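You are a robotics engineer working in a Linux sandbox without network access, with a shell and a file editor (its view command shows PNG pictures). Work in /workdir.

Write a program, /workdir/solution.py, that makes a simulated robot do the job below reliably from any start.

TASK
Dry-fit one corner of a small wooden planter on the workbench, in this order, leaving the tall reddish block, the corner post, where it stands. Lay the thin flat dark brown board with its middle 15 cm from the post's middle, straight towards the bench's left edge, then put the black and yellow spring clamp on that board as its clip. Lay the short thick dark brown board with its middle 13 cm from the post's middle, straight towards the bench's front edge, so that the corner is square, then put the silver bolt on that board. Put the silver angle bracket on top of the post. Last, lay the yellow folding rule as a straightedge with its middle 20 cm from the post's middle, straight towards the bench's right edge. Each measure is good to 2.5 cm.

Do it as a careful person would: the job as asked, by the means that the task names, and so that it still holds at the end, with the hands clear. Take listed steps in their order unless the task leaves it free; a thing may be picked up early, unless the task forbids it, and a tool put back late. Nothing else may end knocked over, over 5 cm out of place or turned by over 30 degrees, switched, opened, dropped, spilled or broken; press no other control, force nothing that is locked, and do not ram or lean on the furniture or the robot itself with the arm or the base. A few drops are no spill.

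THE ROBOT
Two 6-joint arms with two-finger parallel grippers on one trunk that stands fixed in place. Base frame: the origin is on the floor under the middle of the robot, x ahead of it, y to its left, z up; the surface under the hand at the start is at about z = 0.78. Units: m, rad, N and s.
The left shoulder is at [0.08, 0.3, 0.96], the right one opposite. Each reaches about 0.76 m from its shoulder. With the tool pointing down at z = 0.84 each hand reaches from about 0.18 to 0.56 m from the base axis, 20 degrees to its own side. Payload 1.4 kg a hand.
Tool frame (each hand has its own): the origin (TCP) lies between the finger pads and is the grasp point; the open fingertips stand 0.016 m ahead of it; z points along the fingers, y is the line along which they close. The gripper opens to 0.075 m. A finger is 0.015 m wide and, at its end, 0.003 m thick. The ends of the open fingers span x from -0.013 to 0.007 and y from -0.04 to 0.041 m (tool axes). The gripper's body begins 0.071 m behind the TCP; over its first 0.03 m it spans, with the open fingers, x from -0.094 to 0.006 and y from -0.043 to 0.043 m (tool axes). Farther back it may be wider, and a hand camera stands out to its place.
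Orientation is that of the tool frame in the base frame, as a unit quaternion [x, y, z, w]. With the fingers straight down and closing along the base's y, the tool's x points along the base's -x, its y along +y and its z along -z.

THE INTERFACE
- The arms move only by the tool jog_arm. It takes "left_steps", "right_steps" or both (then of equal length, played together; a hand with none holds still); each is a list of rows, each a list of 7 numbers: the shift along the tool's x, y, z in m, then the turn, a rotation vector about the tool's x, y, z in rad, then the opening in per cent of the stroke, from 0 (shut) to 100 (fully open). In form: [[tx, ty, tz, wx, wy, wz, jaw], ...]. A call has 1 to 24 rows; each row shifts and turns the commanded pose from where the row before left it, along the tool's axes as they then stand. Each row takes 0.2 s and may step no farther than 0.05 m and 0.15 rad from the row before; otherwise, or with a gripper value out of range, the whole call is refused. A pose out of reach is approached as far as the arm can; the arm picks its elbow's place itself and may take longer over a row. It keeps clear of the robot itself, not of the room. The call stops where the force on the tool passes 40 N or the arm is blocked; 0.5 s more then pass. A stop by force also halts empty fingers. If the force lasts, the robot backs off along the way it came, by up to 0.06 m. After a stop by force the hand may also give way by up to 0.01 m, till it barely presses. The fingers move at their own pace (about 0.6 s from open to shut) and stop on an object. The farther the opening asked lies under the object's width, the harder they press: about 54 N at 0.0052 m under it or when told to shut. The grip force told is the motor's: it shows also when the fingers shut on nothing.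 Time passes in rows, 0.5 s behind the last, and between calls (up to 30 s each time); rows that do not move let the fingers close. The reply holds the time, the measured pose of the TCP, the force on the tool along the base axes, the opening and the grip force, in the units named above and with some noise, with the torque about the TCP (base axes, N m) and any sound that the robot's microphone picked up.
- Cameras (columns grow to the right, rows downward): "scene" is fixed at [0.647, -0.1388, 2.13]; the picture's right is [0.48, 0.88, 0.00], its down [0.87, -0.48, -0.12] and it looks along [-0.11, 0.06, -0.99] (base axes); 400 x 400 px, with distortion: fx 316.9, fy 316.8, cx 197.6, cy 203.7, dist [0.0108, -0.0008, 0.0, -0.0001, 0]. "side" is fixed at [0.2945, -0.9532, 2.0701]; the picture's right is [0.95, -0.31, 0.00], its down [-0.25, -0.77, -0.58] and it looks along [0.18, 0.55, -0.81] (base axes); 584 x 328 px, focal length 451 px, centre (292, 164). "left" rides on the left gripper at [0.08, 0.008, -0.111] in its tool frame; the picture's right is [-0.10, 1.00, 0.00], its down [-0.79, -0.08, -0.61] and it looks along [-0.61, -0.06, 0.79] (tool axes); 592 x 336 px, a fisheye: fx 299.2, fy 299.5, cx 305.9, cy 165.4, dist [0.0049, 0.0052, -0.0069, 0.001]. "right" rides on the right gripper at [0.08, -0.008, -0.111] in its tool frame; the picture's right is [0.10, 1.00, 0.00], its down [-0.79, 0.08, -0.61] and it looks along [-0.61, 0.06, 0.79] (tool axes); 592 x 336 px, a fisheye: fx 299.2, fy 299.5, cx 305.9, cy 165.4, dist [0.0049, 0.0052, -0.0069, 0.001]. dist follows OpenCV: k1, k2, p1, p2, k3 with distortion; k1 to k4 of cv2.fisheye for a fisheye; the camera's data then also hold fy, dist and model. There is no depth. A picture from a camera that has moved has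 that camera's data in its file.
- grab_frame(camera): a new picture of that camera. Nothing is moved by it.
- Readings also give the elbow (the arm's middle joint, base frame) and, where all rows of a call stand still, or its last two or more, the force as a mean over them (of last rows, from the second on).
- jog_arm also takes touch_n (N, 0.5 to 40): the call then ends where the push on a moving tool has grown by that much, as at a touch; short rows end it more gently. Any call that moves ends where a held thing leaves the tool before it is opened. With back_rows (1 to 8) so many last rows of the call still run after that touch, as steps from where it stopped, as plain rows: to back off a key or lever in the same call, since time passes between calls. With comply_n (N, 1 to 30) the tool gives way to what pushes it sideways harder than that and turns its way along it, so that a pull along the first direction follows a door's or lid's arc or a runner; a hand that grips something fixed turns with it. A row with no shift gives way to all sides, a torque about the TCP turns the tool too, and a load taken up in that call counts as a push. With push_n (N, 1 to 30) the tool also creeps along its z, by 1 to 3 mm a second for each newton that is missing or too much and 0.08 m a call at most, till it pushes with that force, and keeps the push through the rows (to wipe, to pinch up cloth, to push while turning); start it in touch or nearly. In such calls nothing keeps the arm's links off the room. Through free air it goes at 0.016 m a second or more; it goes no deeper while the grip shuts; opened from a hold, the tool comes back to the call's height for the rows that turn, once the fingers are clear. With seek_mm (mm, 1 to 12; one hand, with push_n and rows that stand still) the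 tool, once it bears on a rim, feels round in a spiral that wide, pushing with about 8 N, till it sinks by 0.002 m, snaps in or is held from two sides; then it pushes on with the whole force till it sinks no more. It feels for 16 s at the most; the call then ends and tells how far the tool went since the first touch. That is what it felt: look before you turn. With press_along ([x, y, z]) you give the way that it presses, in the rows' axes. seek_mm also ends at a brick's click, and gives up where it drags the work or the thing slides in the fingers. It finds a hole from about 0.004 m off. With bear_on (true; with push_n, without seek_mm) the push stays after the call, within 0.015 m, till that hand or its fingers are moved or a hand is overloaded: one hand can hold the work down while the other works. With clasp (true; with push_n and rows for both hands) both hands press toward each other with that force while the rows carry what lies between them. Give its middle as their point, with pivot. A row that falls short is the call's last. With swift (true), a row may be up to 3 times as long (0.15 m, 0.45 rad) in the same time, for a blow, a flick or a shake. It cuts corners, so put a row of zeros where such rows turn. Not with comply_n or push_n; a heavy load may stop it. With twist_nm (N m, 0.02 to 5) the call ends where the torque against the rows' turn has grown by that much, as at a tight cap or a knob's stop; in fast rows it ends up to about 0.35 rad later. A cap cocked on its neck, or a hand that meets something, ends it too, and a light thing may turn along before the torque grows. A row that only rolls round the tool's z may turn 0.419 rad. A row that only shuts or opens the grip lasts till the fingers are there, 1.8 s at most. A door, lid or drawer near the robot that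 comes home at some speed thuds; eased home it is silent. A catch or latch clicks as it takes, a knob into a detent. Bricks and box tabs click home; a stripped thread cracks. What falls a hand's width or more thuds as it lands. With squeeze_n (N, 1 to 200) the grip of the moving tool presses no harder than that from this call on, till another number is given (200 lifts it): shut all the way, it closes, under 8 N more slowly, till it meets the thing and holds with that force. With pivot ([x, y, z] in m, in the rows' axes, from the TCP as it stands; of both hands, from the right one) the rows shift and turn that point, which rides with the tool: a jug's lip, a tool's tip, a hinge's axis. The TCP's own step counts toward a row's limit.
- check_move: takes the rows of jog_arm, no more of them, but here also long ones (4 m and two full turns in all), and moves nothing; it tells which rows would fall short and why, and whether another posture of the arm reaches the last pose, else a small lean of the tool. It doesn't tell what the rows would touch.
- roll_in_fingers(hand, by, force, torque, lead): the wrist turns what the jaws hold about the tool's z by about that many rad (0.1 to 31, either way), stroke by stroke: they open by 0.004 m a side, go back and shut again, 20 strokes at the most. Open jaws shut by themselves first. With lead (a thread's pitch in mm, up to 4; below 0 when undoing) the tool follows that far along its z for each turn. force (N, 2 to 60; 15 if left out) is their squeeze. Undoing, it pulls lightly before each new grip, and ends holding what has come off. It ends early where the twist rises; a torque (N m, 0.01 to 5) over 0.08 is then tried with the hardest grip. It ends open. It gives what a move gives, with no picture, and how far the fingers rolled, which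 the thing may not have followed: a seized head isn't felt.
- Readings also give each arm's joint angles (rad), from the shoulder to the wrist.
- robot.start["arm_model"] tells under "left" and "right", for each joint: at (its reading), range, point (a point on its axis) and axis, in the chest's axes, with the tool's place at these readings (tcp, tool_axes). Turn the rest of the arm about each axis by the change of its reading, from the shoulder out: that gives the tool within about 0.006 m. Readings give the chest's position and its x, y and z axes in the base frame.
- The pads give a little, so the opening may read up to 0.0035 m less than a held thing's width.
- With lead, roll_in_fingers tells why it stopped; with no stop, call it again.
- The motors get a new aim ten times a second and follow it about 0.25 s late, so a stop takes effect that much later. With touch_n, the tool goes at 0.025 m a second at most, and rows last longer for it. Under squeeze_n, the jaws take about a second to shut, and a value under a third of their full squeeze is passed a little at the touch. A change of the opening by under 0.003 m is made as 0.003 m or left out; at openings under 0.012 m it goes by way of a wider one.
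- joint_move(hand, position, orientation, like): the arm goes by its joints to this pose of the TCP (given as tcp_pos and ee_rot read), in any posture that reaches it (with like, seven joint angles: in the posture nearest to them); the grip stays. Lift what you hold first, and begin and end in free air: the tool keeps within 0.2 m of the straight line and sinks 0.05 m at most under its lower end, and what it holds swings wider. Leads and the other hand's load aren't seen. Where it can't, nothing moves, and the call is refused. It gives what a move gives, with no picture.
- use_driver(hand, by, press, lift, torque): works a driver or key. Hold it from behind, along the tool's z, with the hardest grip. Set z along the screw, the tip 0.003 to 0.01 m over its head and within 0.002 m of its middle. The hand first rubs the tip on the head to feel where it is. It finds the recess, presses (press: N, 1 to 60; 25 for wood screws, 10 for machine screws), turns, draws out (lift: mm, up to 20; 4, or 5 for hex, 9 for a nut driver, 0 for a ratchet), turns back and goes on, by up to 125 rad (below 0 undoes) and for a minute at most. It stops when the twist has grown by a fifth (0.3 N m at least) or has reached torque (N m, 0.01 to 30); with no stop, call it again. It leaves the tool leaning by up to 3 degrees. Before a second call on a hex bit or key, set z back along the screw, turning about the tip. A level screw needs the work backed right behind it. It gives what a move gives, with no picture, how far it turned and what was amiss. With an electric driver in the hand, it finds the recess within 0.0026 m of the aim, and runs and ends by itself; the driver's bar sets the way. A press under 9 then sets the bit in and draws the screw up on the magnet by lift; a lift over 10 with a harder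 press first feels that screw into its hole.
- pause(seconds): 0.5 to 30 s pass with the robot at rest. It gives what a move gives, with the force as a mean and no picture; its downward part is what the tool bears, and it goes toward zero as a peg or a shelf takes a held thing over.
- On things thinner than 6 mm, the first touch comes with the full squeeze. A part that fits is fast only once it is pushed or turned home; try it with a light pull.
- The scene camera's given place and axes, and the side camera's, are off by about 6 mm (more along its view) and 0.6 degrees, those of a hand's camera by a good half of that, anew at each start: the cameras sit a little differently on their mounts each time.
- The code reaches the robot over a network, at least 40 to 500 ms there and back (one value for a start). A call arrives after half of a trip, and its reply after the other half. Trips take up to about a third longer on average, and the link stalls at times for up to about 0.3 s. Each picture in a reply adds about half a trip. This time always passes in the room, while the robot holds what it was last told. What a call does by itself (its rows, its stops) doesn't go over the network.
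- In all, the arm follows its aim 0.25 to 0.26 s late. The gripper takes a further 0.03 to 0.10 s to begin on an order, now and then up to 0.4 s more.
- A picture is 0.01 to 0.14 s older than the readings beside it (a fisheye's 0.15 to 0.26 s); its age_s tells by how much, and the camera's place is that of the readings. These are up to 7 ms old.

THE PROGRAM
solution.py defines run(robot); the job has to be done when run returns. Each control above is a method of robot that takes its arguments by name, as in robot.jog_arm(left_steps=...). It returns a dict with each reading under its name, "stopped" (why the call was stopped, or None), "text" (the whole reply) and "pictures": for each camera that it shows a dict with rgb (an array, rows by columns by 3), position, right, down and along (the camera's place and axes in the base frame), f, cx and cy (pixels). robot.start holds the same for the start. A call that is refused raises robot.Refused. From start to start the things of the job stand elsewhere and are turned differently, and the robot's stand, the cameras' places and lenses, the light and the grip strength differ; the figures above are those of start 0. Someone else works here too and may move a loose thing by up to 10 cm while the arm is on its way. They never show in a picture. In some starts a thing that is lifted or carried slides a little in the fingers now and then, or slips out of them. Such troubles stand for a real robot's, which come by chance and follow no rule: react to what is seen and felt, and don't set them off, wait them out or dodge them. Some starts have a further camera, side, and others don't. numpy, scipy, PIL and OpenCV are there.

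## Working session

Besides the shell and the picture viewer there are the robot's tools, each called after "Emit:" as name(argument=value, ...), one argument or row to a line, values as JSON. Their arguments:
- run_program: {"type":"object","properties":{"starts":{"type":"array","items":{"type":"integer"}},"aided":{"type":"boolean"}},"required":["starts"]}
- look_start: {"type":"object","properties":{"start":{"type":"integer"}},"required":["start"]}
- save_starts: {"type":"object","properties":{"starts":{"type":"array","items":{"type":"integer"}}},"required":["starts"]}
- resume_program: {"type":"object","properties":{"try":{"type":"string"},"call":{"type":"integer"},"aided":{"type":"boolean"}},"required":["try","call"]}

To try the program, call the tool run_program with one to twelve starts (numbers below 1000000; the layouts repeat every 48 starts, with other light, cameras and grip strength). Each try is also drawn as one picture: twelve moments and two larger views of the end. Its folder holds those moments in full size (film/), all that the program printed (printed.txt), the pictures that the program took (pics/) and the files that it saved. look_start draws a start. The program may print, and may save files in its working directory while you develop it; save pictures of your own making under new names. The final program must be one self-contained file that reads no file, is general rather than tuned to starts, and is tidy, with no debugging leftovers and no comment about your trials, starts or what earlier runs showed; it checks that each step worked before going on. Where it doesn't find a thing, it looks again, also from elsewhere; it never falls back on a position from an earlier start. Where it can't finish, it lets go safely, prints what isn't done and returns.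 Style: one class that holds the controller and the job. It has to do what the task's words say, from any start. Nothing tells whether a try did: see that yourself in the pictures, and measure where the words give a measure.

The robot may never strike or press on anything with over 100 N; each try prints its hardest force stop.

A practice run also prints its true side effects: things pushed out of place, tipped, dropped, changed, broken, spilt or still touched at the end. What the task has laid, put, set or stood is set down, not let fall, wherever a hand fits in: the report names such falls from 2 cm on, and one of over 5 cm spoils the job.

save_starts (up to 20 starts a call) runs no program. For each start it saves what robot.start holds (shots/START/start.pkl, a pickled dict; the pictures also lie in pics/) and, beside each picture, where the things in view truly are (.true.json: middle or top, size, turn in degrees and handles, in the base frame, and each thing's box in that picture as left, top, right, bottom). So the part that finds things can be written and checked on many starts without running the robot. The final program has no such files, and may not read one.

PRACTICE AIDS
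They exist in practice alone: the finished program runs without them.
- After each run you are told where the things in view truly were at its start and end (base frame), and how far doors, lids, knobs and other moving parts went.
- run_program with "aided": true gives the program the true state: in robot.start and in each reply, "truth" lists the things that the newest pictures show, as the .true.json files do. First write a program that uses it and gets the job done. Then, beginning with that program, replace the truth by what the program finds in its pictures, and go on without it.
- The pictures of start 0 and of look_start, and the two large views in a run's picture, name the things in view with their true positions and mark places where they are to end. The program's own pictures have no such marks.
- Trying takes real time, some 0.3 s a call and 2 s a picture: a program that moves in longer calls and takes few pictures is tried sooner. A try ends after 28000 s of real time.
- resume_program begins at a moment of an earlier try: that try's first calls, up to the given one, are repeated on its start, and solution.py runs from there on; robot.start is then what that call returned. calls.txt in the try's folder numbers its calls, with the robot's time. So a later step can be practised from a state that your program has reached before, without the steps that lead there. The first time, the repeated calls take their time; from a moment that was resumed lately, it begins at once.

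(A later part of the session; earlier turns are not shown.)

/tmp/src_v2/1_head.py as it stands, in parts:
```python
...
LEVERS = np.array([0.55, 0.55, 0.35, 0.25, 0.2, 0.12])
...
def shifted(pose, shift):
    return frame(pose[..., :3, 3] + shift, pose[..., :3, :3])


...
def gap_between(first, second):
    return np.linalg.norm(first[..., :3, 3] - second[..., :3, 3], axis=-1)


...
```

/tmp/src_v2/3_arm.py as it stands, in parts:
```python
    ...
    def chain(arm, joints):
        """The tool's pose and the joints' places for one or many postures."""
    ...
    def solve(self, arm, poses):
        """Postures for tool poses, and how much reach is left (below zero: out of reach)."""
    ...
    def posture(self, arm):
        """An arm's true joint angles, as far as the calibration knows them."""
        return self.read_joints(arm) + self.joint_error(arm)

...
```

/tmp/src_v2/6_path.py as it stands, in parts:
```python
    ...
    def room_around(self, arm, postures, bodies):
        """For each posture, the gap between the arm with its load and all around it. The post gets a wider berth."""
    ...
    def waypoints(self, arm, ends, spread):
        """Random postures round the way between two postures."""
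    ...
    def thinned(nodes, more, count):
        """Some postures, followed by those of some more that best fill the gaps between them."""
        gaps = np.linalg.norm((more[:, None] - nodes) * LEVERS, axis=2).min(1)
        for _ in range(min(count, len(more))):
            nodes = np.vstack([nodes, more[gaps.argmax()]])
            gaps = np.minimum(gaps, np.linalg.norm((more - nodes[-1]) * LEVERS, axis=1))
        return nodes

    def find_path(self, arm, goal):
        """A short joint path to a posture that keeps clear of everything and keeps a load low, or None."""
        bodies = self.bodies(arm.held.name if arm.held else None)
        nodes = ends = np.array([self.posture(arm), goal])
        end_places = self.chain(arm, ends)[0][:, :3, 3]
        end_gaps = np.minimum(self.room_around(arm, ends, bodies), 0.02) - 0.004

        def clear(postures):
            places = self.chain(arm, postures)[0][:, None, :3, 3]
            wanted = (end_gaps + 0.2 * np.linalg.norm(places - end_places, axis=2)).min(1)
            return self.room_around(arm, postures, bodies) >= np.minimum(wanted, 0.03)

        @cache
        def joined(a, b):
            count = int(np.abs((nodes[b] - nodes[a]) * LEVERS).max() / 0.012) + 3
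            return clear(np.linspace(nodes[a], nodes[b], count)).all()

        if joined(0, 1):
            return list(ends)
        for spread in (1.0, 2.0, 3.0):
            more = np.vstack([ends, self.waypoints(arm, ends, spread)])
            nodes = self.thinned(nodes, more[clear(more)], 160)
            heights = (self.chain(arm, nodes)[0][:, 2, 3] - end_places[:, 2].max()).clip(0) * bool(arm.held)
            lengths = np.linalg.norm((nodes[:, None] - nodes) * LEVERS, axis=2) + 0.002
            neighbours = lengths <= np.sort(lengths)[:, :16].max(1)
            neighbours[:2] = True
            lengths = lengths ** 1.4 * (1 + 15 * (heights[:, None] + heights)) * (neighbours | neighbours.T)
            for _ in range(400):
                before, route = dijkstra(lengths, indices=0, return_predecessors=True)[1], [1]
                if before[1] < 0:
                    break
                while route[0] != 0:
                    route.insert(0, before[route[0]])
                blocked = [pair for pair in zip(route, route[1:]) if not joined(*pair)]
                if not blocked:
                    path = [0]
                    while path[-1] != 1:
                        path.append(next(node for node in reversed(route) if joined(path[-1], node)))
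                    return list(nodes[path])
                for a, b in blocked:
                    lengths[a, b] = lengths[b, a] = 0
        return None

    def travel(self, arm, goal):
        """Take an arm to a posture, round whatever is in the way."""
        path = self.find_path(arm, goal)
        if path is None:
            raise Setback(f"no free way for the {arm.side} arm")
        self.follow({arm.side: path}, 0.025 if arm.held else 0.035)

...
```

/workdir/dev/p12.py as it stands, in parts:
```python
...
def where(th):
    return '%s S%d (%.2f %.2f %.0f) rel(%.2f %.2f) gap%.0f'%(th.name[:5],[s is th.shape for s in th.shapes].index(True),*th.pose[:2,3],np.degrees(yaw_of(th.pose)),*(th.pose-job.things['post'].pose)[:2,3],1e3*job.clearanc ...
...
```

```bash
cd /workdir; cat src/1_head.py src/3_arm.py
```

```text
"""Dry-fit one corner of a planter with a two-armed robot.

The overhead camera gives a map of the bench. Every picture of a hand camera is
laid over that map, which tells where the hand truly is and calibrates the arm.
The things are found by fitting their outlines to the pictures, and every move
is planned against their shapes. After each step the bench is measured again.
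"""
from contextlib import suppress
from functools import cache
from itertools import combinations, product
from types import SimpleNamespace as Record

import cv2
import numpy as np
from scipy.sparse.csgraph import dijkstra
from scipy.spatial import ConvexHull
from scipy.spatial.transform import Rotation

SIDES = ("left", "right")
JOINTS = [0, 1, 3, 4, 5, 6]
BENCH_Z, BENCH_SIZE, APRON = 0.78, np.array([0.69, 1.19]), 0.22
STROKE, NUDGE_OPENING = 0.075, 0.013
FINGERS_DOWN = np.diag([-1.0, 1.0, -1.0])

# The open hand's tilt and roll for pushing a plank: with both fingertips or, farthest out, with the lower one.
PUSHES = np.radians([(41, 0), (47, 0), (60, -90)])

# How far each joint trails its aim through weight and through friction, and how far its turn moves the hand.
SAG = np.array([0.0, -0.003, -0.0025, -0.0025, 0.0, 0.0])
SLACK = np.array([0.0045, 0.014, 0.0085, 0.0065, 0.0055, 0.005])
LEVERS = np.array([0.55, 0.55, 0.35, 0.25, 0.2, 0.12])

# Sections of a finger from its tip back: tool z, rearmost tool x, thickness.
FINGER = np.array([[0.016, -0.009, 0.003], [0.0, -0.020, 0.005], [-0.012, -0.027, 0.007],
                   [-0.025, -0.035, 0.0105], [-0.04, -0.055, 0.0165], [-0.054, -0.094, 0.023],
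                   [-0.068, -0.094, 0.0235]])
FINGER_FRONT, CAMERA_POINTS = 0.006, 8

# The map of the bench: its first cell, the size of a cell and the number of cells.
MAP_ORIGIN, MAP_CELL, MAP_SHAPE = np.array([0.2, -0.66]), 0.002, (400, 680)

# The calibration vector: the overhead camera's error (x, y, turn, scale), then for each
# arm its joints' offsets, its camera's seat and the play of its joints in this posture.
OFFSET = {"left": slice(4, 10), "right": slice(22, 28)}
SEAT = {"left": slice(10, 16), "right": slice(28, 34)}
PLAY = {"left": slice(16, 22), "right": slice(34, 40)}
ARM_SPREAD = [0.022, 0.012, 0.014, 0.055, 0.03, 0.04] + [0.0035] * 3 + [0.006] * 3 + [0.007] * 6
SPREAD = np.array([0.014, 0.014, 0.004, 0.007] + ARM_SPREAD * 2)

# Colour classes, and the planes of a picture's feature stack that hold them.
WALNUT, CHERRY, YELLOW, BLACK, SILVER = range(5)


def frame(position, rotation=np.eye(3)):
    position, rotation = np.asarray(position, float), np.asarray(rotation, float)
    pose = np.zeros(np.broadcast_shapes(position.shape[:-1], rotation.shape[:-2]) + (4, 4))
    pose[..., :3, :3], pose[..., :3, 3], pose[..., 3, 3] = rotation, position, 1.0
    return pose


def turn(axis, angle):
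    angle = np.asarray(angle, float)
    vectors = angle.reshape(-1, 1) * np.asarray(axis, float)
    return Rotation.from_rotvec(vectors).as_matrix().reshape(angle.shape + (3, 3))


def flat_pose(x, y, z, yaw):
    x, y, z, yaw = np.broadcast_arrays(x, y, z, yaw)
    return frame(np.stack([x, y, z], -1), turn([0, 0, 1], yaw))


def tool_axes(yaw, tilt=0.0, lean=0.0):
    """Fingers down, leant along the way they close, tilted ahead, then turned."""
    return turn([0, 0, 1], yaw) @ turn([0, -1, 0], tilt) @ turn([1, 0, 0], lean) @ FINGERS_DOWN


def yaw_of(pose):
    return np.arctan2(pose[..., 1, 0], pose[..., 0, 0])


def inverse(pose):
    rotation = np.swapaxes(pose[..., :3, :3], -1, -2)
    return frame(-(rotation @ pose[..., :3, 3:])[..., 0], rotation)


def carry(pose, points):
    """Points (n, 3) in the frames of one or many poses."""
    return np.asarray(points) @ np.swapaxes(pose[..., :3, :3], -1, -2) + pose[..., None, :3, 3]


def shifted(pose, shift):
    return frame(pose[..., :3, 3] + shift, pose[..., :3, :3])


def displaced(pose, change):
    return frame(pose[:3, 3] + change[:3], Rotation.from_rotvec(change[3:]).as_matrix() @ pose[:3, :3])


def change_between(first, second):
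    rotation = Rotation.from_matrix(second[:3, :3] @ first[:3, :3].T)
    return np.r_[second[:3, 3] - first[:3, 3], rotation.as_rotvec()]


def gap_between(first, second):
    return np.linalg.norm(first[..., :3, 3] - second[..., :3, 3], axis=-1)


def unit(vectors):
    return vectors / (np.linalg.norm(vectors, axis=-1, keepdims=True) + 1e-12)


def ramp(value, zero, one):
    return np.clip((value - zero) / (one - zero), 0.0, 1.0)


def blur(image, sigma, sigma_along=None):
    return cv2.GaussianBlur(image, (0, 0), sigma_along or sigma, sigmaY=sigma)


def sample(image, pixels):
    """An image's values at any array of pixel places, zero outside it."""
    flat = np.asarray(pixels, np.float32).reshape(-1, 2)
    rows = np.pad(flat, ((0, 512 - len(flat) % 512), (0, 0))).reshape(-1, 512, 2)
    values = cv2.remap(image, rows, None, cv2.INTER_LINEAR).reshape((-1,) + image.shape[2:])
    return values[:len(flat)].reshape(pixels.shape[:-1] + image.shape[2:])


def block(*ranges):
    return np.stack(np.meshgrid(*ranges, indexing="ij"), -1).reshape(-1, len(ranges)).astype(float)


def rod(start, end, half_width, half_height, sides=8):
    """Corners of a level prism between two points."""
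    across = unit(np.cross(np.subtract(end, start), [0, 0, 1.0]))
    angles = (np.arange(sides) + (0.5 if sides % 4 == 0 else 0.0)) * 2 * np.pi / sides
    ring = np.outer(np.cos(angles), across) * half_width + np.outer(np.sin(angles), [0, 0, half_height])
    return np.vstack([ring + start, ring + end])


    # ------------------------------------------------------------------ kinematics

    def build_arm(self, side):
        """The arm's joints at zero readings, and its camera's place on the tool."""
        start = self.robot.start
        model = start["arm_model"][side]
        points = np.array(model["point"])[JOINTS] + start["chest position"]
        axes = unit(np.array(model["axis"])[JOINTS])
        tool = frame(np.add(model["tcp"], start["chest position"]), np.transpose(model["tool_axes"]))
        for j, angle in enumerate(np.array(model["at"])[JOINTS]):
            rotation = turn(axes[j], -angle)
            undo = frame(points[j] - rotation @ points[j], rotation)
            points[j:], axes[j:], tool = carry(undo, points[j:]), axes[j:] @ rotation.T, undo @ tool
        tool[:3, :3] = np.round(tool[:3, :3])
        wrist = np.array([points[5, 0], points[4, 1], points[4, 2]])
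        arm = Record(side=side, sign=1 if side == "left" else -1, points=points, axes=np.round(axes),
                     tool=tool, wrist=carry(inverse(tool), [wrist])[0],
                     limits=np.array(model["range"])[JOINTS], opening=STROKE, held=None, grip=None, way_out=None)
        arm.aim = self.chain(arm, self.read_joints(arm))[0]
        arm.camera = inverse(arm.aim) @ self.given_pose(start["pictures"][side])
        return arm

    @staticmethod
    def chain(arm, joints):
        """The tool's pose and the joints' places for one or many postures."""
        pose, places = frame(np.zeros(joints.shape[:-1] + (3,))), []
        for j in range(6):
            places.append(carry(pose, arm.points[j:j + 1]))
            rotation = turn(arm.axes[j], joints[..., j])
            pose = pose @ frame(arm.points[j] - rotation @ arm.points[j], rotation)
        return pose @ arm.tool, np.concatenate(places, -2)

    def solve(self, arm, poses):
        """Postures for tool poses, and how much reach is left (below zero: out of reach)."""
        x_axis, z_axis = poses[..., :3, 0], poses[..., :3, 2]
        base, shoulder, elbow, bend_point, hand_point = arm.points[:5]
        wrist = carry(poses, [arm.wrist])[..., 0, :] - [base[0], base[1], shoulder[2]]
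        heading = np.arctan2(wrist[..., 1], wrist[..., 0])
        outward = np.stack([np.cos(heading), np.sin(heading), 0 * heading], -1)
        pitch = np.arctan2((z_axis * outward).sum(-1), z_axis[..., 2]) % (2 * np.pi)
        link = hand_point[2] - bend_point[2]
        out = (wrist * outward).sum(-1) - (shoulder - base)[0] - link * np.sin(pitch)
        up = wrist[..., 2] - link * np.cos(pitch)
        upper, lower = np.linalg.norm(elbow - shoulder), np.linalg.norm(bend_point - elbow)
        span = np.hypot(out, up)
        bend = np.arccos(np.clip((span ** 2 - upper ** 2 - lower ** 2) / (2 * upper * lower), -1, 1))
        raised = np.arctan2(out, up) - np.arctan2(lower * np.sin(bend), upper + lower * np.cos(bend))
        folded = bend + np.arctan2(*(bend_point - elbow)[[0, 2]] * [-1, 1])
        swing = np.arcsin(np.clip(np.cross(outward, z_axis)[..., 2], -1, 1))
        pivot = outward * np.cos(pitch)[..., None] - np.sin(pitch)[..., None] * [0, 0, 1]
        roll = np.arctan2((np.cross(pivot, x_axis) * z_axis).sum(-1), (pivot * x_axis).sum(-1))
        joints = np.stack([-arm.sign * heading, raised, folded, pitch - raised - folded,
                           np.pi / 2 + arm.sign * swing, -arm.sign * roll], -1)
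        return joints, np.minimum(upper + lower - span, 0.1 * self.joint_room(arm, joints))

    def joint_room(self, arm, joints):
        """How far the postures are from the nearest stop that the motors keep to."""
        read = joints - self.calibration[OFFSET[arm.side]]
        return np.minimum(read - arm.limits[:, 0], arm.limits[:, 1] - read).min(-1)

    def read_joints(self, arm):
        return np.array(self.reply[arm.side + "_joint angles"])[JOINTS]

    def joint_error(self, arm, calibration=None):
        calibration = self.calibration if calibration is None else calibration
        return calibration[OFFSET[arm.side]] + calibration[PLAY[arm.side]]

    def posture(self, arm):
        """An arm's true joint angles, as far as the calibration knows them."""
        return self.read_joints(arm) + self.joint_error(arm)

    def tool_pose(self, arm):
        return self.chain(arm, self.posture(arm))[0]

    def grip_width(self, arm):
        return self.reply[arm.side + "_grip_width"]

    # ------------------------------------------------------------------ motion

    @staticmethod
    def rows_through(arm, aims):
        """Rows that take the arm's aim through these poses, none of them too long."""
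        rows = []
        for aim in aims:
            start, change = arm.aim, change_between(arm.aim, aim)
            count = int(max(np.linalg.norm(change[:3]) / 0.048, np.linalg.norm(change[3:]) / 0.146)) + 1
            for share in np.arange(1, count + 1) / count:
                step = inverse(arm.aim) @ displaced(start, share * change)
                rows.append(np.r_[step[:3, 3], Rotation.from_matrix(step[:3, :3]).as_rotvec(),
                                  min(100 * arm.opening / STROKE, 100)].tolist())
                arm.aim = displaced(start, share * change)
        return rows

    def jog(self, aims):
        """Play a list of aims for each side given."""
        rows = {side + "_steps": self.rows_through(self.arms[side], path) for side, path in aims.items()}
        count, trouble = max(map(len, rows.values())), None
        for steps in rows.values():
            steps += [[0.0] * 6 + steps[-1][6:]] * (count - len(steps))
        for first in range(0, count, 24):
            try:
                self.reply = self.robot.jog_arm(**{key: steps[first:first + 24] for key, steps in rows.items()})
                trouble = self.reply["stopped"]
            except self.robot.Refused as refusal:
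                trouble = str(refusal)
            if trouble:
                break
        for arm in map(self.arms.get, aims):
            if trouble or gap_between(arm.aim, self.chain(arm, self.read_joints(arm))[0]) > 0.045:
                self.reset_aim(arm)
        if trouble:
            raise Setback(trouble)

    def reset_aim(self, arm):
        """Tell an arm to stay just where it is, so that its aim is known again."""
        position, orientation, angles = (self.reply[arm.side + key] for key in ("_tcp_pos", "_ee_rot", "_joint angles"))
        arm.aim = self.chain(arm, self.read_joints(arm))[0]
        with suppress(self.robot.Refused):
            self.reply = self.robot.joint_move(hand=arm.side, position=position, orientation=orientation, like=angles)

    def paced(self, arm, postures, pace):
        """A posture for each row of a joint path that starts and ends gently and goes at most `pace` m a row."""
        fine = np.vstack([np.linspace(a, b, 30) for a, b in zip(postures, postures[1:])])
        shifts = np.linalg.norm(np.diff(self.chain(arm, fine)[0][:, :3, 3], axis=0), axis=1)
        rows = np.r_[0, np.cumsum(np.maximum(shifts, np.abs(np.diff(fine, axis=0)).max(1) / 3.5) / pace + 1e-9)]
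        count = int(rows[-1]) + 2
        weights = np.minimum(np.minimum(np.arange(count) + 1, count - np.arange(count)) / 2, 1)
        marks = np.cumsum(weights) / weights.sum() * rows[-1]
        return np.stack([np.interp(marks, rows, column) for column in fine.T], -1)

    def aims_along(self, arm, path, pace):
        """Aims that take an arm along a joint path, running ahead of each joint by as much as it trails."""
        read = self.read_joints(arm)
        postures = self.paced(arm, np.vstack([read, np.array(path[1:]) - self.joint_error(arm)]), pace)
        lead = self.solve(arm, arm.aim)[0] - read - SAG
        lead[1:4] += (np.clip(lead[2], -0.02, 0.02) - lead[2]) * np.array([-0.5, 1, -0.5])
        slack = np.maximum(SLACK, lead * np.clip(3 * (postures[-1] - read) / SLACK, -1, 1))
        for posture, step in zip(postures, np.diff(postures, axis=0, prepend=[read])):
            lead = np.clip(lead + 6 * step, -slack, slack)
            posture += SAG + lead
        return self.chain(arm, postures)[0]

    def follow(self, paths, pace=0.035):
        """Take arms along joint paths through free air, given by side."""
        for play in map(PLAY.get, paths):
            self.calibration[play], self.doubt[play], self.doubt[:, play] = 0, 0, 0
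            self.doubt[play, play] = np.diag(SPREAD[play] ** 2)
        self.jog({side: self.aims_along(self.arms[side], path, pace) for side, path in paths.items()})

    def glide(self, arm, goal, pace=0.015):
        """Move the tool straight to a pose near by. Returns how far from it the tool stays."""
        start = self.tool_pose(arm)
        line = np.array([displaced(start, share * change_between(start, goal)) for share in np.linspace(0, 1, 12)])
        self.jog({arm.side: self.aims_along(arm, self.solve(arm, line)[0], pace)})
        return gap_between(self.tool_pose(arm), goal)

    def settle(self, arm, goal, pace=0.015):
        """Glide to a pose and mend a small miss, unless the tool is held up."""
        for _ in range(4):
            before, gap = self.tool_pose(arm), self.glide(arm, goal, pace)
            if not 0.003 < gap < 0.014 or gap_between(before, self.tool_pose(arm)) < 0.001:
                break
        return gap

    def set_fingers(self, arm, opening):
        arm.opening = opening
        self.jog({arm.side: [arm.aim]})
```

```bash
cd /workdir; cat src/7_plan.py; cat dev/w1.py; cat dev/fp.py dev/t44.py
```

```text
    # ------------------------------------------------------------------ planning

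    def strain(self, arm, tools):
        """Postures for tool poses and their cost, infinite where they are out of reach."""
        postures, reach = self.solve(arm, tools)
        cost = 0.02 / np.maximum(reach, 1e-3) + 0.8 * (postures[..., 4] - np.pi / 2) ** 2 + 0.1 * postures[..., 5] ** 2
        return postures, np.where(reach > 0.004, cost, np.inf)

    @staticmethod
    def crowding(gaps):
        return np.where(gaps > 0.004, (0.016 / np.maximum(gaps, 0.004)) ** 2, np.inf)

    def pose_cost(self, arm, tools, openings, bodies):
        """The cost of tool poses, from the arm's strain and from how close it comes to things."""
        postures, cost = self.strain(arm, tools)
        near = np.isfinite(cost)
        if near.any():
            points, radii = self.arm_spheres(arm, postures[near], openings[near])
            above = (points[..., 2] - radii)[:, radii > 0].min(1) - BENCH_Z
            cost[near] += self.crowding(np.minimum(self.clearance(points, bodies + [self.trunk], radii), above))
        return cost

    def station_cost(self, arm, tools, exits, openings, bodies):
        """The cost of working at tool poses, and for each the best of its shifts to a pose in free air."""
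        cost, leaving = self.pose_cost(arm, tools, openings, bodies), np.full(exits.shape[:2], np.inf)
        near = np.isfinite(cost)
        for k in range(exits.shape[1]):
            leaving[near, k] = 0.2 * k + np.max([
                self.pose_cost(arm, shifted(tools[near], share * exits[near, k]), openings[near], bodies)
                for share in (0.5, 1)], 0)
        return np.maximum(cost, leaving.min(1)), exits[np.arange(len(exits)), leaving.argmin(1)]

    def grasp_costs(self, arm, grasps, pose, bodies):
        """The cost of each grasp of a thing at a pose, and the shift from it to free air."""
        exits = grasps.exits @ pose[:3, :3].T
        costs, exits = self.station_cost(arm, pose @ grasps.poses, exits, grasps.openings, bodies)
        return costs + grasps.costs, exits

    def surroundings(self, thing, ignored=()):
        """What a hand at a thing has to keep off. It may come close to the top of the thing's base."""
        base = self.things.get(STEPS[thing.name])
        if base is None or base.pose is None or base.name in ignored:
            return self.bodies(thing.name, *ignored)
        low, high = base.shape.boxes[0]
        return self.bodies(thing.name, base.name, *ignored) + [self.crate(base.pose, low, high - [0, 0, 0.012])]

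    def target(self, name):
        """The pose on the bench that the job gives to a board or the rule."""
        ahead, left = STEPS[name]
        return flat_pose(*(self.things["post"].pose[:2, 3] + [ahead, left]), BENCH_Z, np.arctan2(left, ahead))

    def lane(self, thing, bodies):
        """Poses from a plank's target back towards the robot, with the cost of pushing it home from each."""
        poses = shifted(self.target(thing.name), np.outer(np.arange(26), [-0.01, 0, 0]))
        skins = carry(poses, thing.shape.skin)
        gaps = np.minimum(self.clearance(skins, [body for body in bodies if body.name in self.things]),
                          self.clearance(skins, self.clutter) + 0.025)
        lane = Record(poses=poses, lying=self.crowding(gaps), pushing=np.full(len(poses), np.inf))
        if STEPS[thing.name][1]:
            lane.arm = self.arms["left" if STEPS[thing.name][1] > 0 else "right"]
            for tilt, roll in PUSHES:
                axes = tool_axes(0, tilt) @ turn([0, 0, 1], roll * lane.arm.sign)
                tips = self.fingertips(STROKE) @ axes.T
                tips = tips[tips[:, 2] < tips[:, 2].min() + 0.02]
                corner = [tips[:, 0].max() + thing.shape.size[1] / 2, tips[:, 1].mean(), tips[:, 2].min() - 0.0045]
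                lane.tools = frame(poses[:, :3, 3] - corner, axes)
                if self.solve(lane.arm, lane.tools[0])[1] > 0.012:
                    break
            cost = self.pose_cost(lane.arm, lane.tools, np.full(len(poses), STROKE), bodies)
            lane.pushing[:-2] = np.maximum.accumulate(cost + lane.lying)[2:]
        return lane

    def goals(self, thing, bodies):
        """The poses in which a thing may be set down for its step, and their costs."""
        base = self.things.get(STEPS[thing.name])
        if base is None:
            lane = self.lane(thing, bodies)
            costs = np.r_[lane.lying[:2] + [0, 1.5], np.inf, lane.pushing[3:] + 3 + 0.1 * np.arange(3, len(lane.poses))]
            return Record(poses=lane.poses, costs=costs)
        places = [(0, 0, 0)]
        if base.name == "post":
            places = [*block((-0.012, 0, 0.012), (-0.012, 0, 0.012), (0,)),
                      *block((-0.012,), (-0.012, 0.012), (0.14, 0.28))]
        x, y, tip = np.repeat(places, 36, 0).T
        yaw = np.tile(np.radians(np.arange(0, 360, 10)), len(places))
        seats = flat_pose(0, 0, 0, yaw + yaw_of(base.pose)) @ frame([*np.negative(SEATS[thing.name]), 0])
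        poses = frame(base.pose[:3, 3] + np.c_[x, y, 0 * x], turn([0, -1, 0], tip)) @ seats
        poses[:, 2, 3] += base.pose[2, 3] + base.shape.size[2] - carry(poses, thing.shape.skin)[..., 2].min(1)
        askew = np.abs({"clamp": np.cos(yaw), "bolt": np.sin(yaw), "bracket": 0 * yaw}[thing.name])
        gaps = self.clearance(carry(poses, thing.shape.skin), [body for body in bodies if body.pose is not base.pose])
        costs = np.where(askew < 0.8, 4 * askew ** 2 + 80 * np.hypot(x, y) + 20 * tip, np.inf)
        return Record(poses=poses, costs=costs + self.crowding(gaps))

    def free_spots(self, thing):
        """Poses on the bench where a thing is out of the way of all that is still to do."""
        x, y, yaw = block(np.arange(0.31, 0.62, 0.04), np.arange(-0.44, 0.49, 0.04),
                          np.arange(0, thing.shape.period, np.pi / 6)).T
        poses = flat_pose(x, y, BENCH_Z, yaw)
        skins = carry(poses, thing.shape.skin[::3])
        taken = self.bodies(thing.name)
        for name, step in STEPS.items():
            if name not in self.done and not isinstance(step, str) and not name == thing.name == self.next_step():
                half = np.abs(self.target(name)[:2, :2]) @ self.things[name].shape.size[:2] / 2
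                middle = frame(self.target(name)[:3, 3])
                taken.append(self.crate(middle, (*-half, 0), (*half, 0.1)))
                if step[1] and name == self.next_step() and middle[0, 3] > 0.55:
                    taken += [self.crate(middle, (0.5 - middle[0, 3], -half[1], 0), (*half, 0.1)),
                              self.crate(middle, (0.3 - middle[0, 3], -0.04, 0), (0, 0.04, 0.1))]
        gaps = self.clearance(skins, taken)
        free = (gaps > 0.018) & self.on_bench(skins, -0.01).all(1) & self.on_bench(poses[:, :3, 3], 0.06)
        costs = (0.04 / np.maximum(gaps, 0.018)) ** 2 + 4 * np.linalg.norm(poses[:, :2, 3] - thing.pose[:2, 3], axis=1)
        return Record(poses=poses[free], costs=costs[free])

    def best_setting(self, arm, grasps, costs, goals, bodies):
        """The cheapest pair of a grasp and a goal that an arm can serve, or None."""
        usable, open_goals = np.flatnonzero(np.isfinite(costs)), np.flatnonzero(np.isfinite(goals.costs))
        usable = usable[np.argsort(costs[usable])[:600 if len(open_goals) < 100 else 200]]
        open_goals = open_goals[np.argsort(goals.costs[open_goals])[:500]]
        if not len(usable) or not len(open_goals):
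            return None
        goal, grasp = (index.ravel() for index in np.meshgrid(open_goals, usable))
        tools, known = goals.poses[goal] @ grasps.holds[grasp], goals.costs[goal] + costs[grasp]
        least, best = known + self.strain(arm, tools)[1], None
        for batch in np.array_split(np.argsort(least)[:6000], 15):
            if not len(batch) or least[batch[0]] >= (best.cost - 0.3 if best else np.inf):
                break
            exits = grasps.exits[grasp[batch]] @ np.swapaxes(goals.poses[goal[batch], :3, :3], 1, 2)
            cost, exits = self.station_cost(arm, tools[batch], exits, grasps.openings[grasp[batch]], bodies)
            k = (cost + known[batch]).argmin()
            if cost[k] + known[batch[k]] < (best.cost if best else np.inf):
                best = Record(arm=arm, cost=cost[k] + known[batch[k]], grasp=grasp[batch[k]],
                              goal=goals.poses[goal[batch[k]]], exit=exits[k])
        return best

    def plan_transfer(self, thing, goals, bodies):
        """The cheapest way to take a thing and set it down at one of some goals, or None."""
        grasps, plans = thing.shape.grasps, []
        swung = carry(thing.pose @ grasps.poses @ inverse(grasps.holds), thing.shape.skin[::3])
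        gap = self.clearance(carry(thing.pose, thing.shape.skin)[None], bodies)[0]
        knocking = 20 * (self.clearance(swung, bodies) < min(gap, 0.005) - 0.001)
        for arm in self.arms.values():
            costs, exits = self.grasp_costs(arm, grasps, thing.pose, bodies)
            plan = self.best_setting(arm, grasps, costs + knocking, goals, bodies)
            if plan:
                plan.thing, plan.goals, plan.entry = thing, goals, exits[plan.grasp]
                plans.append(plan)
        return min(plans, key=lambda plan: plan.cost, default=None)

    def onward_costs(self, thing, spots, goals, bodies):
        """Roughly what it would cost to take a thing on from each of some spots to its goals."""
        grasps, onward = thing.shape.grasps, np.full(len(spots.poses), np.inf)
        plain = np.flatnonzero(np.abs(grasps.poses - grasps.holds).max((1, 2)) < 1e-6)
        plain, open_goals = plain[np.argsort(grasps.costs[plain])[:200]], np.argsort(goals.costs)[:500]
        for arm in self.arms.values():
            tools = goals.poses[open_goals, None] @ grasps.holds[plain]
            costs = self.strain(arm, tools)[1] + goals.costs[open_goals, None]
            tools = tools[costs.argmin(0), np.arange(len(plain))]
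            costs = costs.min(0) + grasps.costs[plain] + self.pose_cost(arm, tools, grasps.openings[plain], bodies)
            best = np.argsort(costs)[:24]
            taking = self.strain(arm, spots.poses[:, None] @ grasps.poses[plain[best]])[1]
            onward = np.minimum(onward, (taking + costs[best]).min(1))
        return onward

    def plan_stopover(self, thing, goals, bodies):
        """A move to a free spot from which a thing can be taken on to its goals, or None."""
        spots = self.free_spots(thing)
        spots.costs += self.onward_costs(thing, spots, goals, bodies)
        return self.plan_transfer(thing, spots, bodies)

    def plan_clearing(self, thing):
        """A move that takes a thing out of the way, or None."""
        spots, bodies = self.free_spots(thing), self.surroundings(thing)
        spots.costs += 20 * (np.linalg.norm(spots.poses[:, :2, 3] - thing.pose[:2, 3], axis=1) < 0.06)
        base = self.things.get(STEPS[thing.name])
        if base and base.name in STEPS:
            now, base.pose = base.pose, self.target(base.name)
            spots.costs += 0.5 * np.minimum(self.onward_costs(thing, spots, self.goals(thing, []), []), 20)
            base.pose = now
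        return self.plan_transfer(thing, spots, bodies)

    def plan_step(self, thing):
        """The next move for a thing's step: straight there, by a stopover, or first clearing the way."""
        others = [other for other in self.bodies(thing.name) if other.name in STEPS]
        movable = [other for other in others if other.name not in self.done]
        riders = [other for other in others if STEPS[other.name] == thing.name and other.pose[2, 3] > BENCH_Z]
        if riders:
            return self.plan_clearing(riders[0])
        best, best_cost = None, np.inf
        for blockers in (group for count in range(3) for group in combinations(movable, count)):
            bodies = self.surroundings(thing, [other.name for other in blockers])
            for planner, detour in ((self.plan_transfer, 0), (self.plan_stopover, 5)):
                extra = detour + 8 * len(blockers)
                if best_cost > extra + 8:
                    plan = planner(thing, self.goals(thing, bodies), bodies)
                    cost = plan.cost + extra if plan else np.inf
                    if cost < best_cost and blockers:
                        plan = next(filter(None, map(self.plan_clearing, blockers)), None)
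                    if plan and cost < best_cost:
                        best, best_cost = plan, cost
        return best

    def ease(self, thing, pose):
        """How well the hands get at a thing at some pose. It is zero where no grasp reaches it."""
        bodies = self.surroundings(thing)
        return sum(np.exp(-self.grasp_costs(arm, thing.shape.grasps, pose, bodies)[0] / 8).sum()
                   for arm in self.arms.values())

    def remoteness(self, pose):
        """How far a pose is from the nearer shoulder."""
        return min(np.linalg.norm(pose[:2, 3] - arm.points[0, :2]) for arm in self.arms.values())

    def slides(self, thing, bodies):
        """The harmless ways to slide a thing with a fingertip: its contact, its travel and the thing's new pose."""
        skin = carry(thing.pose, thing.shape.skin[thing.shape.skin[:, 2] > 0.008] * [1, 1, 0])
        inertia = (thing.shape.size[:2] ** 2).sum() / 12
        for axes, share in product(turn([0, 0, 1], np.arange(16) * np.pi / 8), (-0.6, 0, 0.6)):
            along, across = ((skin - skin.mean(0)) @ axes[:, :2]).T
            met = np.abs(across - share * np.abs(across).max()) < 0.008
            if not met.any():
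                continue
            step, poses = 0.01 * axes[:, 0], [thing.pose]
            contact = skin.mean(0) + axes[:, :2] @ [along[met].min(), across[met].mean()]
            while len(poses) < 10 and abs(change_between(thing.pose, poses[-1])[5]) < 0.7:
                lever = contact + (len(poses) - 1) * step - poses[-1][:3, 3]
                spin = np.cross(lever, step) / (inertia + lever @ lever)
                poses.append(displaced(poses[-1], np.r_[step - np.cross(spin, lever), spin]))
            poses = np.array(poses)
            gaps = self.clearance(carry(poses, thing.shape.skin), bodies)
            free = gaps > np.minimum(gaps[0] + 0.001 * np.arange(len(poses)), 0.02) - 0.003
            room = np.cumprod(free & self.on_bench(poses[:, :3, 3], 0.04)).sum() - 1
            for count in {room, min(room, 4)} if room > 2 else ():
                yield contact, (count - 1) * step, poses[count]

    def plan_nudge(self, thing):
        """A push with the fingertips that takes a thing to where the hands get at it best, or None."""
        yaw, tilt, roll = np.radians(block(np.arange(-75, 76, 15), (10, 30, 45, 57, 68), np.arange(-120, 121, 30))).T
        tools = frame([0, 0, 0], tool_axes(yaw, tilt) @ turn([0, 0, 1], roll))
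        tips = carry(tools, self.fingertips(NUDGE_OPENING))
        tools = shifted(tools, np.c_[-tips[..., :2].mean(1), 0.005 - tips[..., 2].min(1)])
        tools = tools[carry(tools, self.hand_points(NUDGE_OPENING))[..., 2].min(1) > 0.003]
        exits = np.stack([np.tile([0, 0, 0.06], (len(tools), 1)), 0.07 * unit([0, 0, 0.3] - tools[:, :3, 2])], 1)
        openings, others, plans = np.full(len(tools), NUDGE_OPENING), self.bodies(thing.name), []
        for (contact, way, goal), lead, arm in product(self.slides(thing, others), (0.022, 0.035), self.arms.values()):
            starts, travel = shifted(tools, contact - lead * unit(way)), way + lead * unit(way)
            costs, entries = self.station_cost(arm, starts, exits, openings, self.bodies())
            for share in (1, 0.67, 0.33):
                on = np.isfinite(costs)
                further = shifted(starts[on], share * travel)
                costs[on] = costs[on].clip(self.station_cost(arm, further, entries[on, None], openings[on], others)[0])
            best = costs.argmin()
            if np.isinf(costs[best]):
                continue
            ease, outward = self.ease(thing, goal), self.remoteness(goal) - self.remoteness(thing.pose)
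            if ease or outward < 0:
                plans.append(Record(arm=arm, start=starts[best], entry=entries[best], travel=travel, goal=goal,
                                    cost=costs[best] - 4 * np.log(ease + 1e-4) + 150 * outward))
        return min(plans, key=lambda plan: plan.cost, default=None)

# all travel paths of the whole job, offline. usage: w1.py s <starts> | w1.py a b (synthetic)
from p1 import *
import p6, q9
def put_at(arm,q): job.reply=dict(job.reply); a=np.zeros(7); a[JOINTS]=q-job.joint_error(arm); job.reply[arm.side+'_joint angles']=a
S=[]
def go(arm,goal,tag):
    t0=time.time(); p=job.find_path(arm,goal); note=''
    if p is None: note=' NOWAY(%s)'%tag; S.append((1,0,0,0,0,time.time()-t0))
    else:
        fine=np.vstack([np.linspace(a,b,20) for a,b in zip(p,p[1:])]); P=job.chain(arm,fine)[0][:,:3,3]
        length=np.linalg.norm(np.diff(fine,axis=0)*LEVERS,axis=1).sum(); direct=np.linalg.norm((p[0]-p[-1])*LEVERS)
        stretched=np.linalg.norm(np.diff(fine,axis=0)*LEVERS,axis=1)[fine[1:,2]<.6].sum(); high=(P[:,2].max()-P[[0,-1],2].max())*bool(arm.held)
        S.append((0,length/direct,stretched,high,len(p),time.time()-t0))
        if stretched>.06 or high>.08 or length>direct+.25: note=' %s(x%.1f str%.0f hi%.0f)'%(tag,length/direct,stretched*1e3,high*1e3)
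    put_at(arm,goal); return note
def play():
    line=''
    for a in job.arms.values(): a.held=None; a.opening=STROKE; put_at(a,job.rest_posture(a))
    for n in STEPS:
        th=job.things[n]
        for k in range(8):
            p=job.plan_step(th)
            if p is None:
                q=None if job.ease(th,th.pose) else job.plan_nudge(th)
                if q is None: return line+' FAIL '+n
                th.pose=q.goal; line+=' NUDGE'; continue
            t,arm=p.thing,p.arm; g=t.shape.grasps; nm=t.name[:5]; arm.opening=g.openings[p.grasp]; arm.grip=Record(opening=arm.opening,load=inverse(g.holds[p.grasp]))
            job.reply[arm.side+'_grip_width']=arm.opening
            line+=go(arm,job.solve(arm,shifted(t.pose@g.poses[p.grasp],p.entry))[0],'to '+nm)
            arm.held=t; arm.opening=0; job.reply[arm.side+'_grip_width']=g.widths[p.grasp]
            goal=shifted(p.goal@inverse(arm.grip.load),[0,0,-.002]); w=job.way_down(p,goal)+[0,0,.002]
            line+=go(arm,job.solve(arm,shifted(goal,w))[0],'carry '+nm)
            arm.held=None; arm.opening=arm.grip.opening; put_at(arm,job.solve(arm,shifted(goal,p.exit+[0,0,.002]))[0])
            t.pose=p.goal if p.goal[2,2]>.999 else flat_pose(*p.goal[:2,3],.91,yaw_of(p.goal))
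            line+=go(arm,job.rest_posture(arm),'from '+nm)
            if t is th and (p.goal[2,3]>.79 or (not isinstance(STEPS[n],str) and len(p.goals.poses)==26)):
                if p.goal[2,3]<.79:
                    i=round((job.target(n)[0,3]-p.goal[0,3])/.01)
                    if i>1:
                        lane=job.lane(th,job.bodies(n)); arm=lane.arm; arm.opening=STROKE
                        line+=go(arm,job.solve(arm,shifted(lane.tools[i+2],[0,0,.05]))[0],'to push '+nm)
                        th.pose=job.target(n); put_at(arm,job.solve(arm,shifted(lane.tools[0],[-.03,0,.05]))[0])
                        line+=go(arm,job.rest_posture(arm),'from push '+nm)
                    th.pose=job.target(n)
                break
        else: return line+' FAIL loop '+n
        job.done.add(n)
    return line
if __name__=='__main__':
    if sys.argv[1]=='s': todo=[(s,setup) for s in map(int,sys.argv[2:])]
    else: todo=[(s,p6.make if sys.argv[1]=='n' else q9.make) for s in range(int(sys.argv[2]),int(sys.argv[3]))]
    for s,make in todo:
        if make(s) is False: print(s,'incomplete'); continue
        job.random=np.random.default_rng(s); line=play()
        if line: print(s,'%.2f'%job.things['post'].pose[0,3],line,flush=True)
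    S=np.array(S); ok=S[S[:,0]==0]
    print('paths',len(S),'none',int(S[:,0].sum()),'ratio %.3f'%ok[:,1].mean(),'stretched>60mm',(ok[:,2]>.06).sum(),'high>8cm',(ok[:,3]>.08).sum(),'mean high %.1f'%(ok[:,3].mean()*1e3),'time %.2f max %.1f'%(S[:,5].mean(),S[:,5].max()))
from rp import *
import time
def restore(run):
    S=pickle.load(open(f'/tmp/fp_{run}.pkl','rb')); job=PlanterCorner(Fake(S['start'])); job.reply=S['reply']; job.calibration=S['cal']; job.bench=S['bench']
    job.clutter=[job.crate(p,*b[0]) for p,b in S['clutter']]
    for n,p in S['poses'].items(): job.things[n].pose=p; job.things[n].shape=job.things[n].shapes[0]
    arm=job.arms[S['side']]; arm.opening=S['opening']
    if S['held']: arm.held=job.things[S['held']]; arm.grip=Record(load=S['load'])
    return job,arm,S['goal']
if __name__=='__main__':
  for run in sys.argv[1:]:
    job,arm,goal=restore(run); bodies=job.bodies(arm.held.name if arm.held else None)
    q=np.linspace(job.posture(arm),goal,11); print(q[[0,-1]].round(2)); print(job.chain(arm,q)[0][[0,-1],:3,3].round(3))
    print('room',(job.room_around(arm,q,bodies)*1e3).round(0))
    pts,r=job.arm_spheres(arm,q,.05); 
    for b in bodies+[job.trunk]:
        c=job.clearance(pts,[b],r); l=job.clearance(carry(job.chain(arm,q)[0]@arm.grip.load,arm.held.shape.skin),[b])
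        if min(c.min(),l.min())<.04: print(b.name,(c*1e3).round(0),(l*1e3).round(0))
    print('floor',(((pts[...,2]-r).min(1)-.78)*1e3).round(0))
    for k in range(3):
        t0=time.time(); p=job.find_path(arm,goal); print(None if p is None else job.chain(arm,np.array(p))[0][:,:3,3].round(3).tolist(),'%.1fs'%(time.time()-t0))
from fp import *
np.set_printoptions(precision=3,suppress=True,linewidth=200)
job,arm,goal=restore('034_start43'); bodies=job.bodies(arm.held.name); T=job.chain(arm,goal)[0]
for b in bodies: print(b.name,b.pose[:2,3],np.degrees(yaw_of(b.pose)).round(),b.shape.boxes[0].ravel())
print(T[:3,3])
for d in np.arange(0,.16,.02):
    P=shifted(T,[-d,0,.25*d]); q,r=job.solve(arm,P[None]); pts,rad=job.arm_spheres(arm,q,.075); load=carry(P@arm.grip.load,arm.held.shape.skin)[None]
    print('back %.0f'%(d*1e3),'room %.0f wanted %.0f reach %.0f'%(job.room_around(arm,q,bodies)[0]*1e3,min(7+.2*d*1e3,30),r[0]*1e3),[(b.name[:5],round(job.clearance(pts,[b],rad)[0]*1e3),round(job.clearance(load,[b])[0]*1e3)) for b in bodies if min(job.clearance(pts,[b],rad)[0],job.clearance(load,[b])[0])<.045])
```

```bash
cd /workdir; cat dev/build.sh; head -12 dev/p1.py; cat /tmp/w_old_a.txt /tmp/w_old_b.txt; cd dev; (OMP_NUM_THREADS=1 timeout 570 python w1.py n 0 60 > /tmp/w_old_n.txt 2>&1 &) ; OMP_NUM_THREADS=1 timeout 570 python w1.py f 0 45 > /tmp/w_old_f.txt 2>&1; cat /tmp/w_old_n.txt /tmp/w_old_f.txt
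```

```text
#!/bin/bash
cd /workdir; cat src/[0-9]_*.py > solution.py
[ "$1" = dbg ] && cat dev/dbg.py >> solution.py
python -m py_compile solution.py && wc -l solution.py
from rp import *
from truth import truth
import time
t0=time.time(); job=PlanterCorner(Fake(pickle.load(open('/workdir/shots/0/start.pkl','rb'))))
if sys.argv[1:2]==['0']: print(time.time()-t0,job.arms['left'].limits.round(2).tolist())
K={'post':'cherry block','thin board':'thin','thick board':'thick','rule':'folding rule','clamp':'spring clamp','bracket':'angle bracket','bolt':'bolt'}
def setup(s):
    T=truth(s); job.done=set(); c=np.array(T.get('workbench top',{'top':[.65,.1]})['top'][:2]); job.bench=c-BENCH_SIZE/2,c+BENCH_SIZE/2
    for n,k in K.items():
        if k not in T: return False
        th=job.things[n]; th.shape=th.shapes[0]; th.pose=true_pose(n,T[k])
    job.clutter=[job.crate(flat_pose(*T['peg holder']['centre'][:2],.78,.08),(-.045,-.095,0),(.045,.095,.1))] if 'peg holder' in T else []
2 0.53  carry bolt(x1.6 str0 hi17)
4 0.60  carry bolt(x1.7 str0 hi19)
5 0.57  carry thin (x1.8 str32 hi130) to brack(x1.0 str62 hi0) carry brack(x1.4 str334 hi3)
6 0.57  carry bolt(x1.6 str0 hi44)
8 0.71  carry brack(x1.1 str72 hi8)
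9 0.58  carry bolt(x1.9 str0 hi5)
11 0.53  carry thin (x1.7 str0 hi71)
15 0.55  carry bolt(x2.2 str0 hi6)
16 0.66  carry clamp(x1.1 str0 hi81)
17 0.46  carry thick(x1.4 str0 hi10)
18 0.58  carry brack(x1.9 str0 hi24)
21 0.60  carry bolt(x1.7 str0 hi5)
22 0.53  carry bolt(x1.9 str0 hi30)
paths 580 none 0 ratio 1.051 stretched>60mm 3 high>8cm 2 mean high 3.1 time 0.06 max 0.9
23 0.54  carry thin (x1.7 str0 hi140)
24 0.56  carry bolt(x1.7 str0 hi22)
25 0.62  carry bolt(x1.5 str0 hi42)
26 0.51  carry thin (x1.6 str0 hi47)
27 0.54  carry thin (x1.8 str0 hi25) carry brack(x1.6 str252 hi34)
29 0.51  carry thin (x1.8 str0 hi47) from brack(x1.3 str23 hi0)
39 0.49  carry bolt(x1.6 str0 hi19)
41 0.76  carry brack(x1.6 str280 hi0)
43 0.59  carry thin (x1.8 str338 hi115) from thin (x1.0 str169 hi0)
paths 543 none 0 ratio 1.055 stretched>60mm 4 high>8cm 2 mean high 3.5 time 0.07 max 4.6
3 0.55  carry thick(x2.0 str0 hi46)
5 0.55  to clamp(x1.0 str61 hi0) carry bolt(x1.6 str0 hi7)
6 0.65  carry clamp(x1.1 str0 hi92)
12 0.58  carry thin (x2.6 str0 hi42)
17 0.48  to brack(x1.2 str176 hi0)
19 0.58  carry thin (x1.8 str0 hi94)
23 0.54  carry bolt(x1.7 str0 hi6)
27 0.63  carry bolt(x1.7 str0 hi38)
28 0.47  carry brack(x2.3 str332 hi25)
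29 0.55  carry thick(x2.9 str0 hi76)
32 0.58  carry thin (x2.0 str0 hi75)
33 0.61  carry thin (x1.5 str0 hi29)
35 0.64  carry clamp(x1.7 str0 hi145) carry clamp(x1.6 str549 hi143)
39 0.53  carry bolt(x1.7 str0 hi59)
43 0.59  carry bolt(x1.6 str0 hi90)
45 0.69  carry bolt(x1.8 str511 hi8)
1 0.74  carry clamp(x1.2 str0 hi81)
2 0.63  carry bolt(x1.6 str0 hi37)
3 0.60  carry bolt(x1.6 str0 hi17) NUDGE
4 0.71  carry clamp(x3.4 str0 hi92)
9 0.70  carry clamp(x1.1 str0 hi92)
10 0.61  NUDGE
11 0.72  carry clamp(x2.4 str0 hi6)
13 0.58  carry bolt(x1.7 str0 hi0)
14 0.76  FAIL thin board
15 0.72  carry clamp(x2.6 str0 hi53)
19 0.73  carry clamp(x1.4 str0 hi40)
20 0.71  carry clamp(x1.8 str0 hi21)
21 0.73  carry clamp(x1.2 str0 hi99)
23 0.71  carry clamp(x1.4 str0 hi50)
24 0.70  carry clamp(x1.6 str0 hi8) carry bolt(x1.2 str482 hi31)
25 0.74  carry clamp(x2.3 str0 hi48)
26 0.75  carry clamp(x1.3 str0 hi94) carry bolt(x1.2 str330 hi36)
28 0.76  to brack(x1.2 str178 hi0) from brack(x1.3 str0 hi0)
29 0.67  carry clamp(x1.1 str0 hi91)
31 0.73  NUDGE
34 0.75  carry clamp(x2.6 str0 hi43)
35 0.76  carry clamp(x1.1 str27 hi87) NUDGE NUDGE
40 0.73  carry clamp(x1.4 str0 hi48)
41 0.74  carry clamp(x1.5 str0 hi29)
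42 0.71  NOWAY(carry clamp)
43 0.61  carry bolt(x1.6 str0 hi10)
paths 1228 none 1 ratio 1.043 stretched>60mm 3 high>8cm 7 mean high 2.8 time 0.06 max 5.9
```

```bash
cd /workdir; cat dev/ed.py; PYTHONPATH=dev python - <<'EOF'
from ed import *
old=open('/workdir/src/6_path.py').read()
a=old.index("    def find_path(self, arm, goal):"); b=old.index("    def travel(self, arm, goal):")
new='''    def find_path(self, arm, goal):
        """A short joint path to a posture, or None. It shuns narrow gaps, a stretched arm and a load held high."""
        bodies = self.bodies(arm.held.name if arm.held else None)
        nodes = ends = np.array([self.posture(arm), goal])
        end_poses = self.chain(arm, ends)[0]
        end_gaps = np.minimum(self.room_around(arm, ends, bodies), 0.02) - 0.004

        def squeeze(postures):
            spans = gap_between(self.chain(arm, postures)[0][:, None], end_poses)
            wanted = (end_gaps + 0.2 * spans).min(1).clip(max=0.03)
            needed = (end_gaps.clip(0.009) + 0.2 * (spans - 0.08).clip(0)).min(1).clip(max=wanted)
            room = self.room_around(arm, postures, bodies)
            return np.where(room >= needed, (wanted - room).clip(0), np.inf)

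        @cache
        def toll(a, b):
            count = int(np.abs((nodes[b] - nodes[a]) * LEVERS).max() / 0.012) + 3
            return 15 * squeeze(np.linspace(nodes[a], nodes[b], count)).max()

        if not toll(0, 1):
            return list(ends)
        retreats, reach = self.solve(arm, shifted(end_poses[:, None], RETREATS))
        nodes = np.vstack([ends, retreats[reach > 0.004]])
        nodes = nodes[np.isfinite(squeeze(nodes))]
        for spread in (1.0, 2.0, 3.0):
            more = np.vstack([ends, self.waypoints(arm, ends, spread)])
            nodes = self.thinned(nodes, more[np.isfinite(squeeze(more))], 160)
            heights = (self.chain(arm, nodes)[0][:, 2, 3] - end_poses[:, 2, 3].max()).clip(0) * bool(arm.held)
            burdens = 15 * heights + 15 * (0.75 - nodes[:, 2]).clip(0)
            lengths = np.linalg.norm((nodes[:, None] - nodes) * LEVERS, axis=2) + 0.002
            neighbours = lengths <= np.sort(lengths)[:, :16].max(1)
            neighbours[:2] = True
            route = self.cheapest_route(lengths ** 1.4 * (1 + burdens[:, None] + burdens) * (neighbours | neighbours.T),
                                        toll)
            if route:
                return list(nodes[route])
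        return None

'''
helper='''    @staticmethod
    def cheapest_route(costs, toll):
        """The nodes from node 0 to node 1 of a graph whose tolls are only asked for on promising edges, or None."""
        asked = set()
        for _ in range(400):
            before, route = dijkstra(costs, indices=0, return_predecessors=True)[1], [1]
            if before[1] < 0:
                break
            while route[0] != 0:
                route.insert(0, before[route[0]])
            dearer = [pair for pair in zip(route, route[1:]) if pair not in asked and toll(*pair)]
            if not dearer:
                cut = [0]
                while cut[-1] != 1:
                    cut.append(next(b for b in reversed(route) if before[b] == cut[-1] or not toll(cut[-1], b)))
                return cut
            for a, b in dearer:
                costs[a, b] = costs[b, a] = costs[a, b] + toll(a, b)
                asked |= {(a, b), (b, a)}
        return None

'''
open('/workdir/src/6_path.py','w').write(old[:a]+helper+new+old[b:])
EOF
grep -n "LOOKOUTS =" -B6 -A8 src/2_shapes.py
```

```text
import glob
def files(): return sorted(glob.glob('/workdir/src/[0-9]_*.py'))
def sub(a, b):
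    hits=[f for f in files() for _ in range(open(f).read().count(a))]
    assert len(hits)==1, (a, hits)
    s=open(hits[0]).read(); open(hits[0],'w').write(s.replace(a,b))
def between(a, b, new):
    f,=[f for f in files() if a in open(f).read()]
    s=open(f).read(); i=s.index(a); j=s.index(b,i+1) if b else len(s); open(f,'w').write(s[:i]+new+s[j:])
65-PROOF = {**dict.fromkeys(MODELS, 0.38), "bracket": 0.41, "bolt": 0.52}
66-
67-# The point of a thing that goes over the middle of the one it is put on.
68-SEATS = {"clamp": (0.0, 0.013), "bolt": (-0.003, 0.0), "bracket": (-0.003, 0.0)}
69-
70-# Where the left hand goes to look over the bench (the right one mirrored): x, y, z, turn, tilt.
71:LOOKOUTS = [(0.4, 0.28, 0.97, -0.17, 0.0), (0.47, 0.26, 0.975, -1.66, 0.09),
72-            (0.41, 0.1, 0.98, 0.96, 0.09), (0.52, 0.18, 0.98, -0.35, 0.42)]
73-
74-
75-class Setback(Exception):
76-    """A move didn't go as planned, so the bench has to be looked at again."""
77-
78-
79-class PlanterCorner:
```

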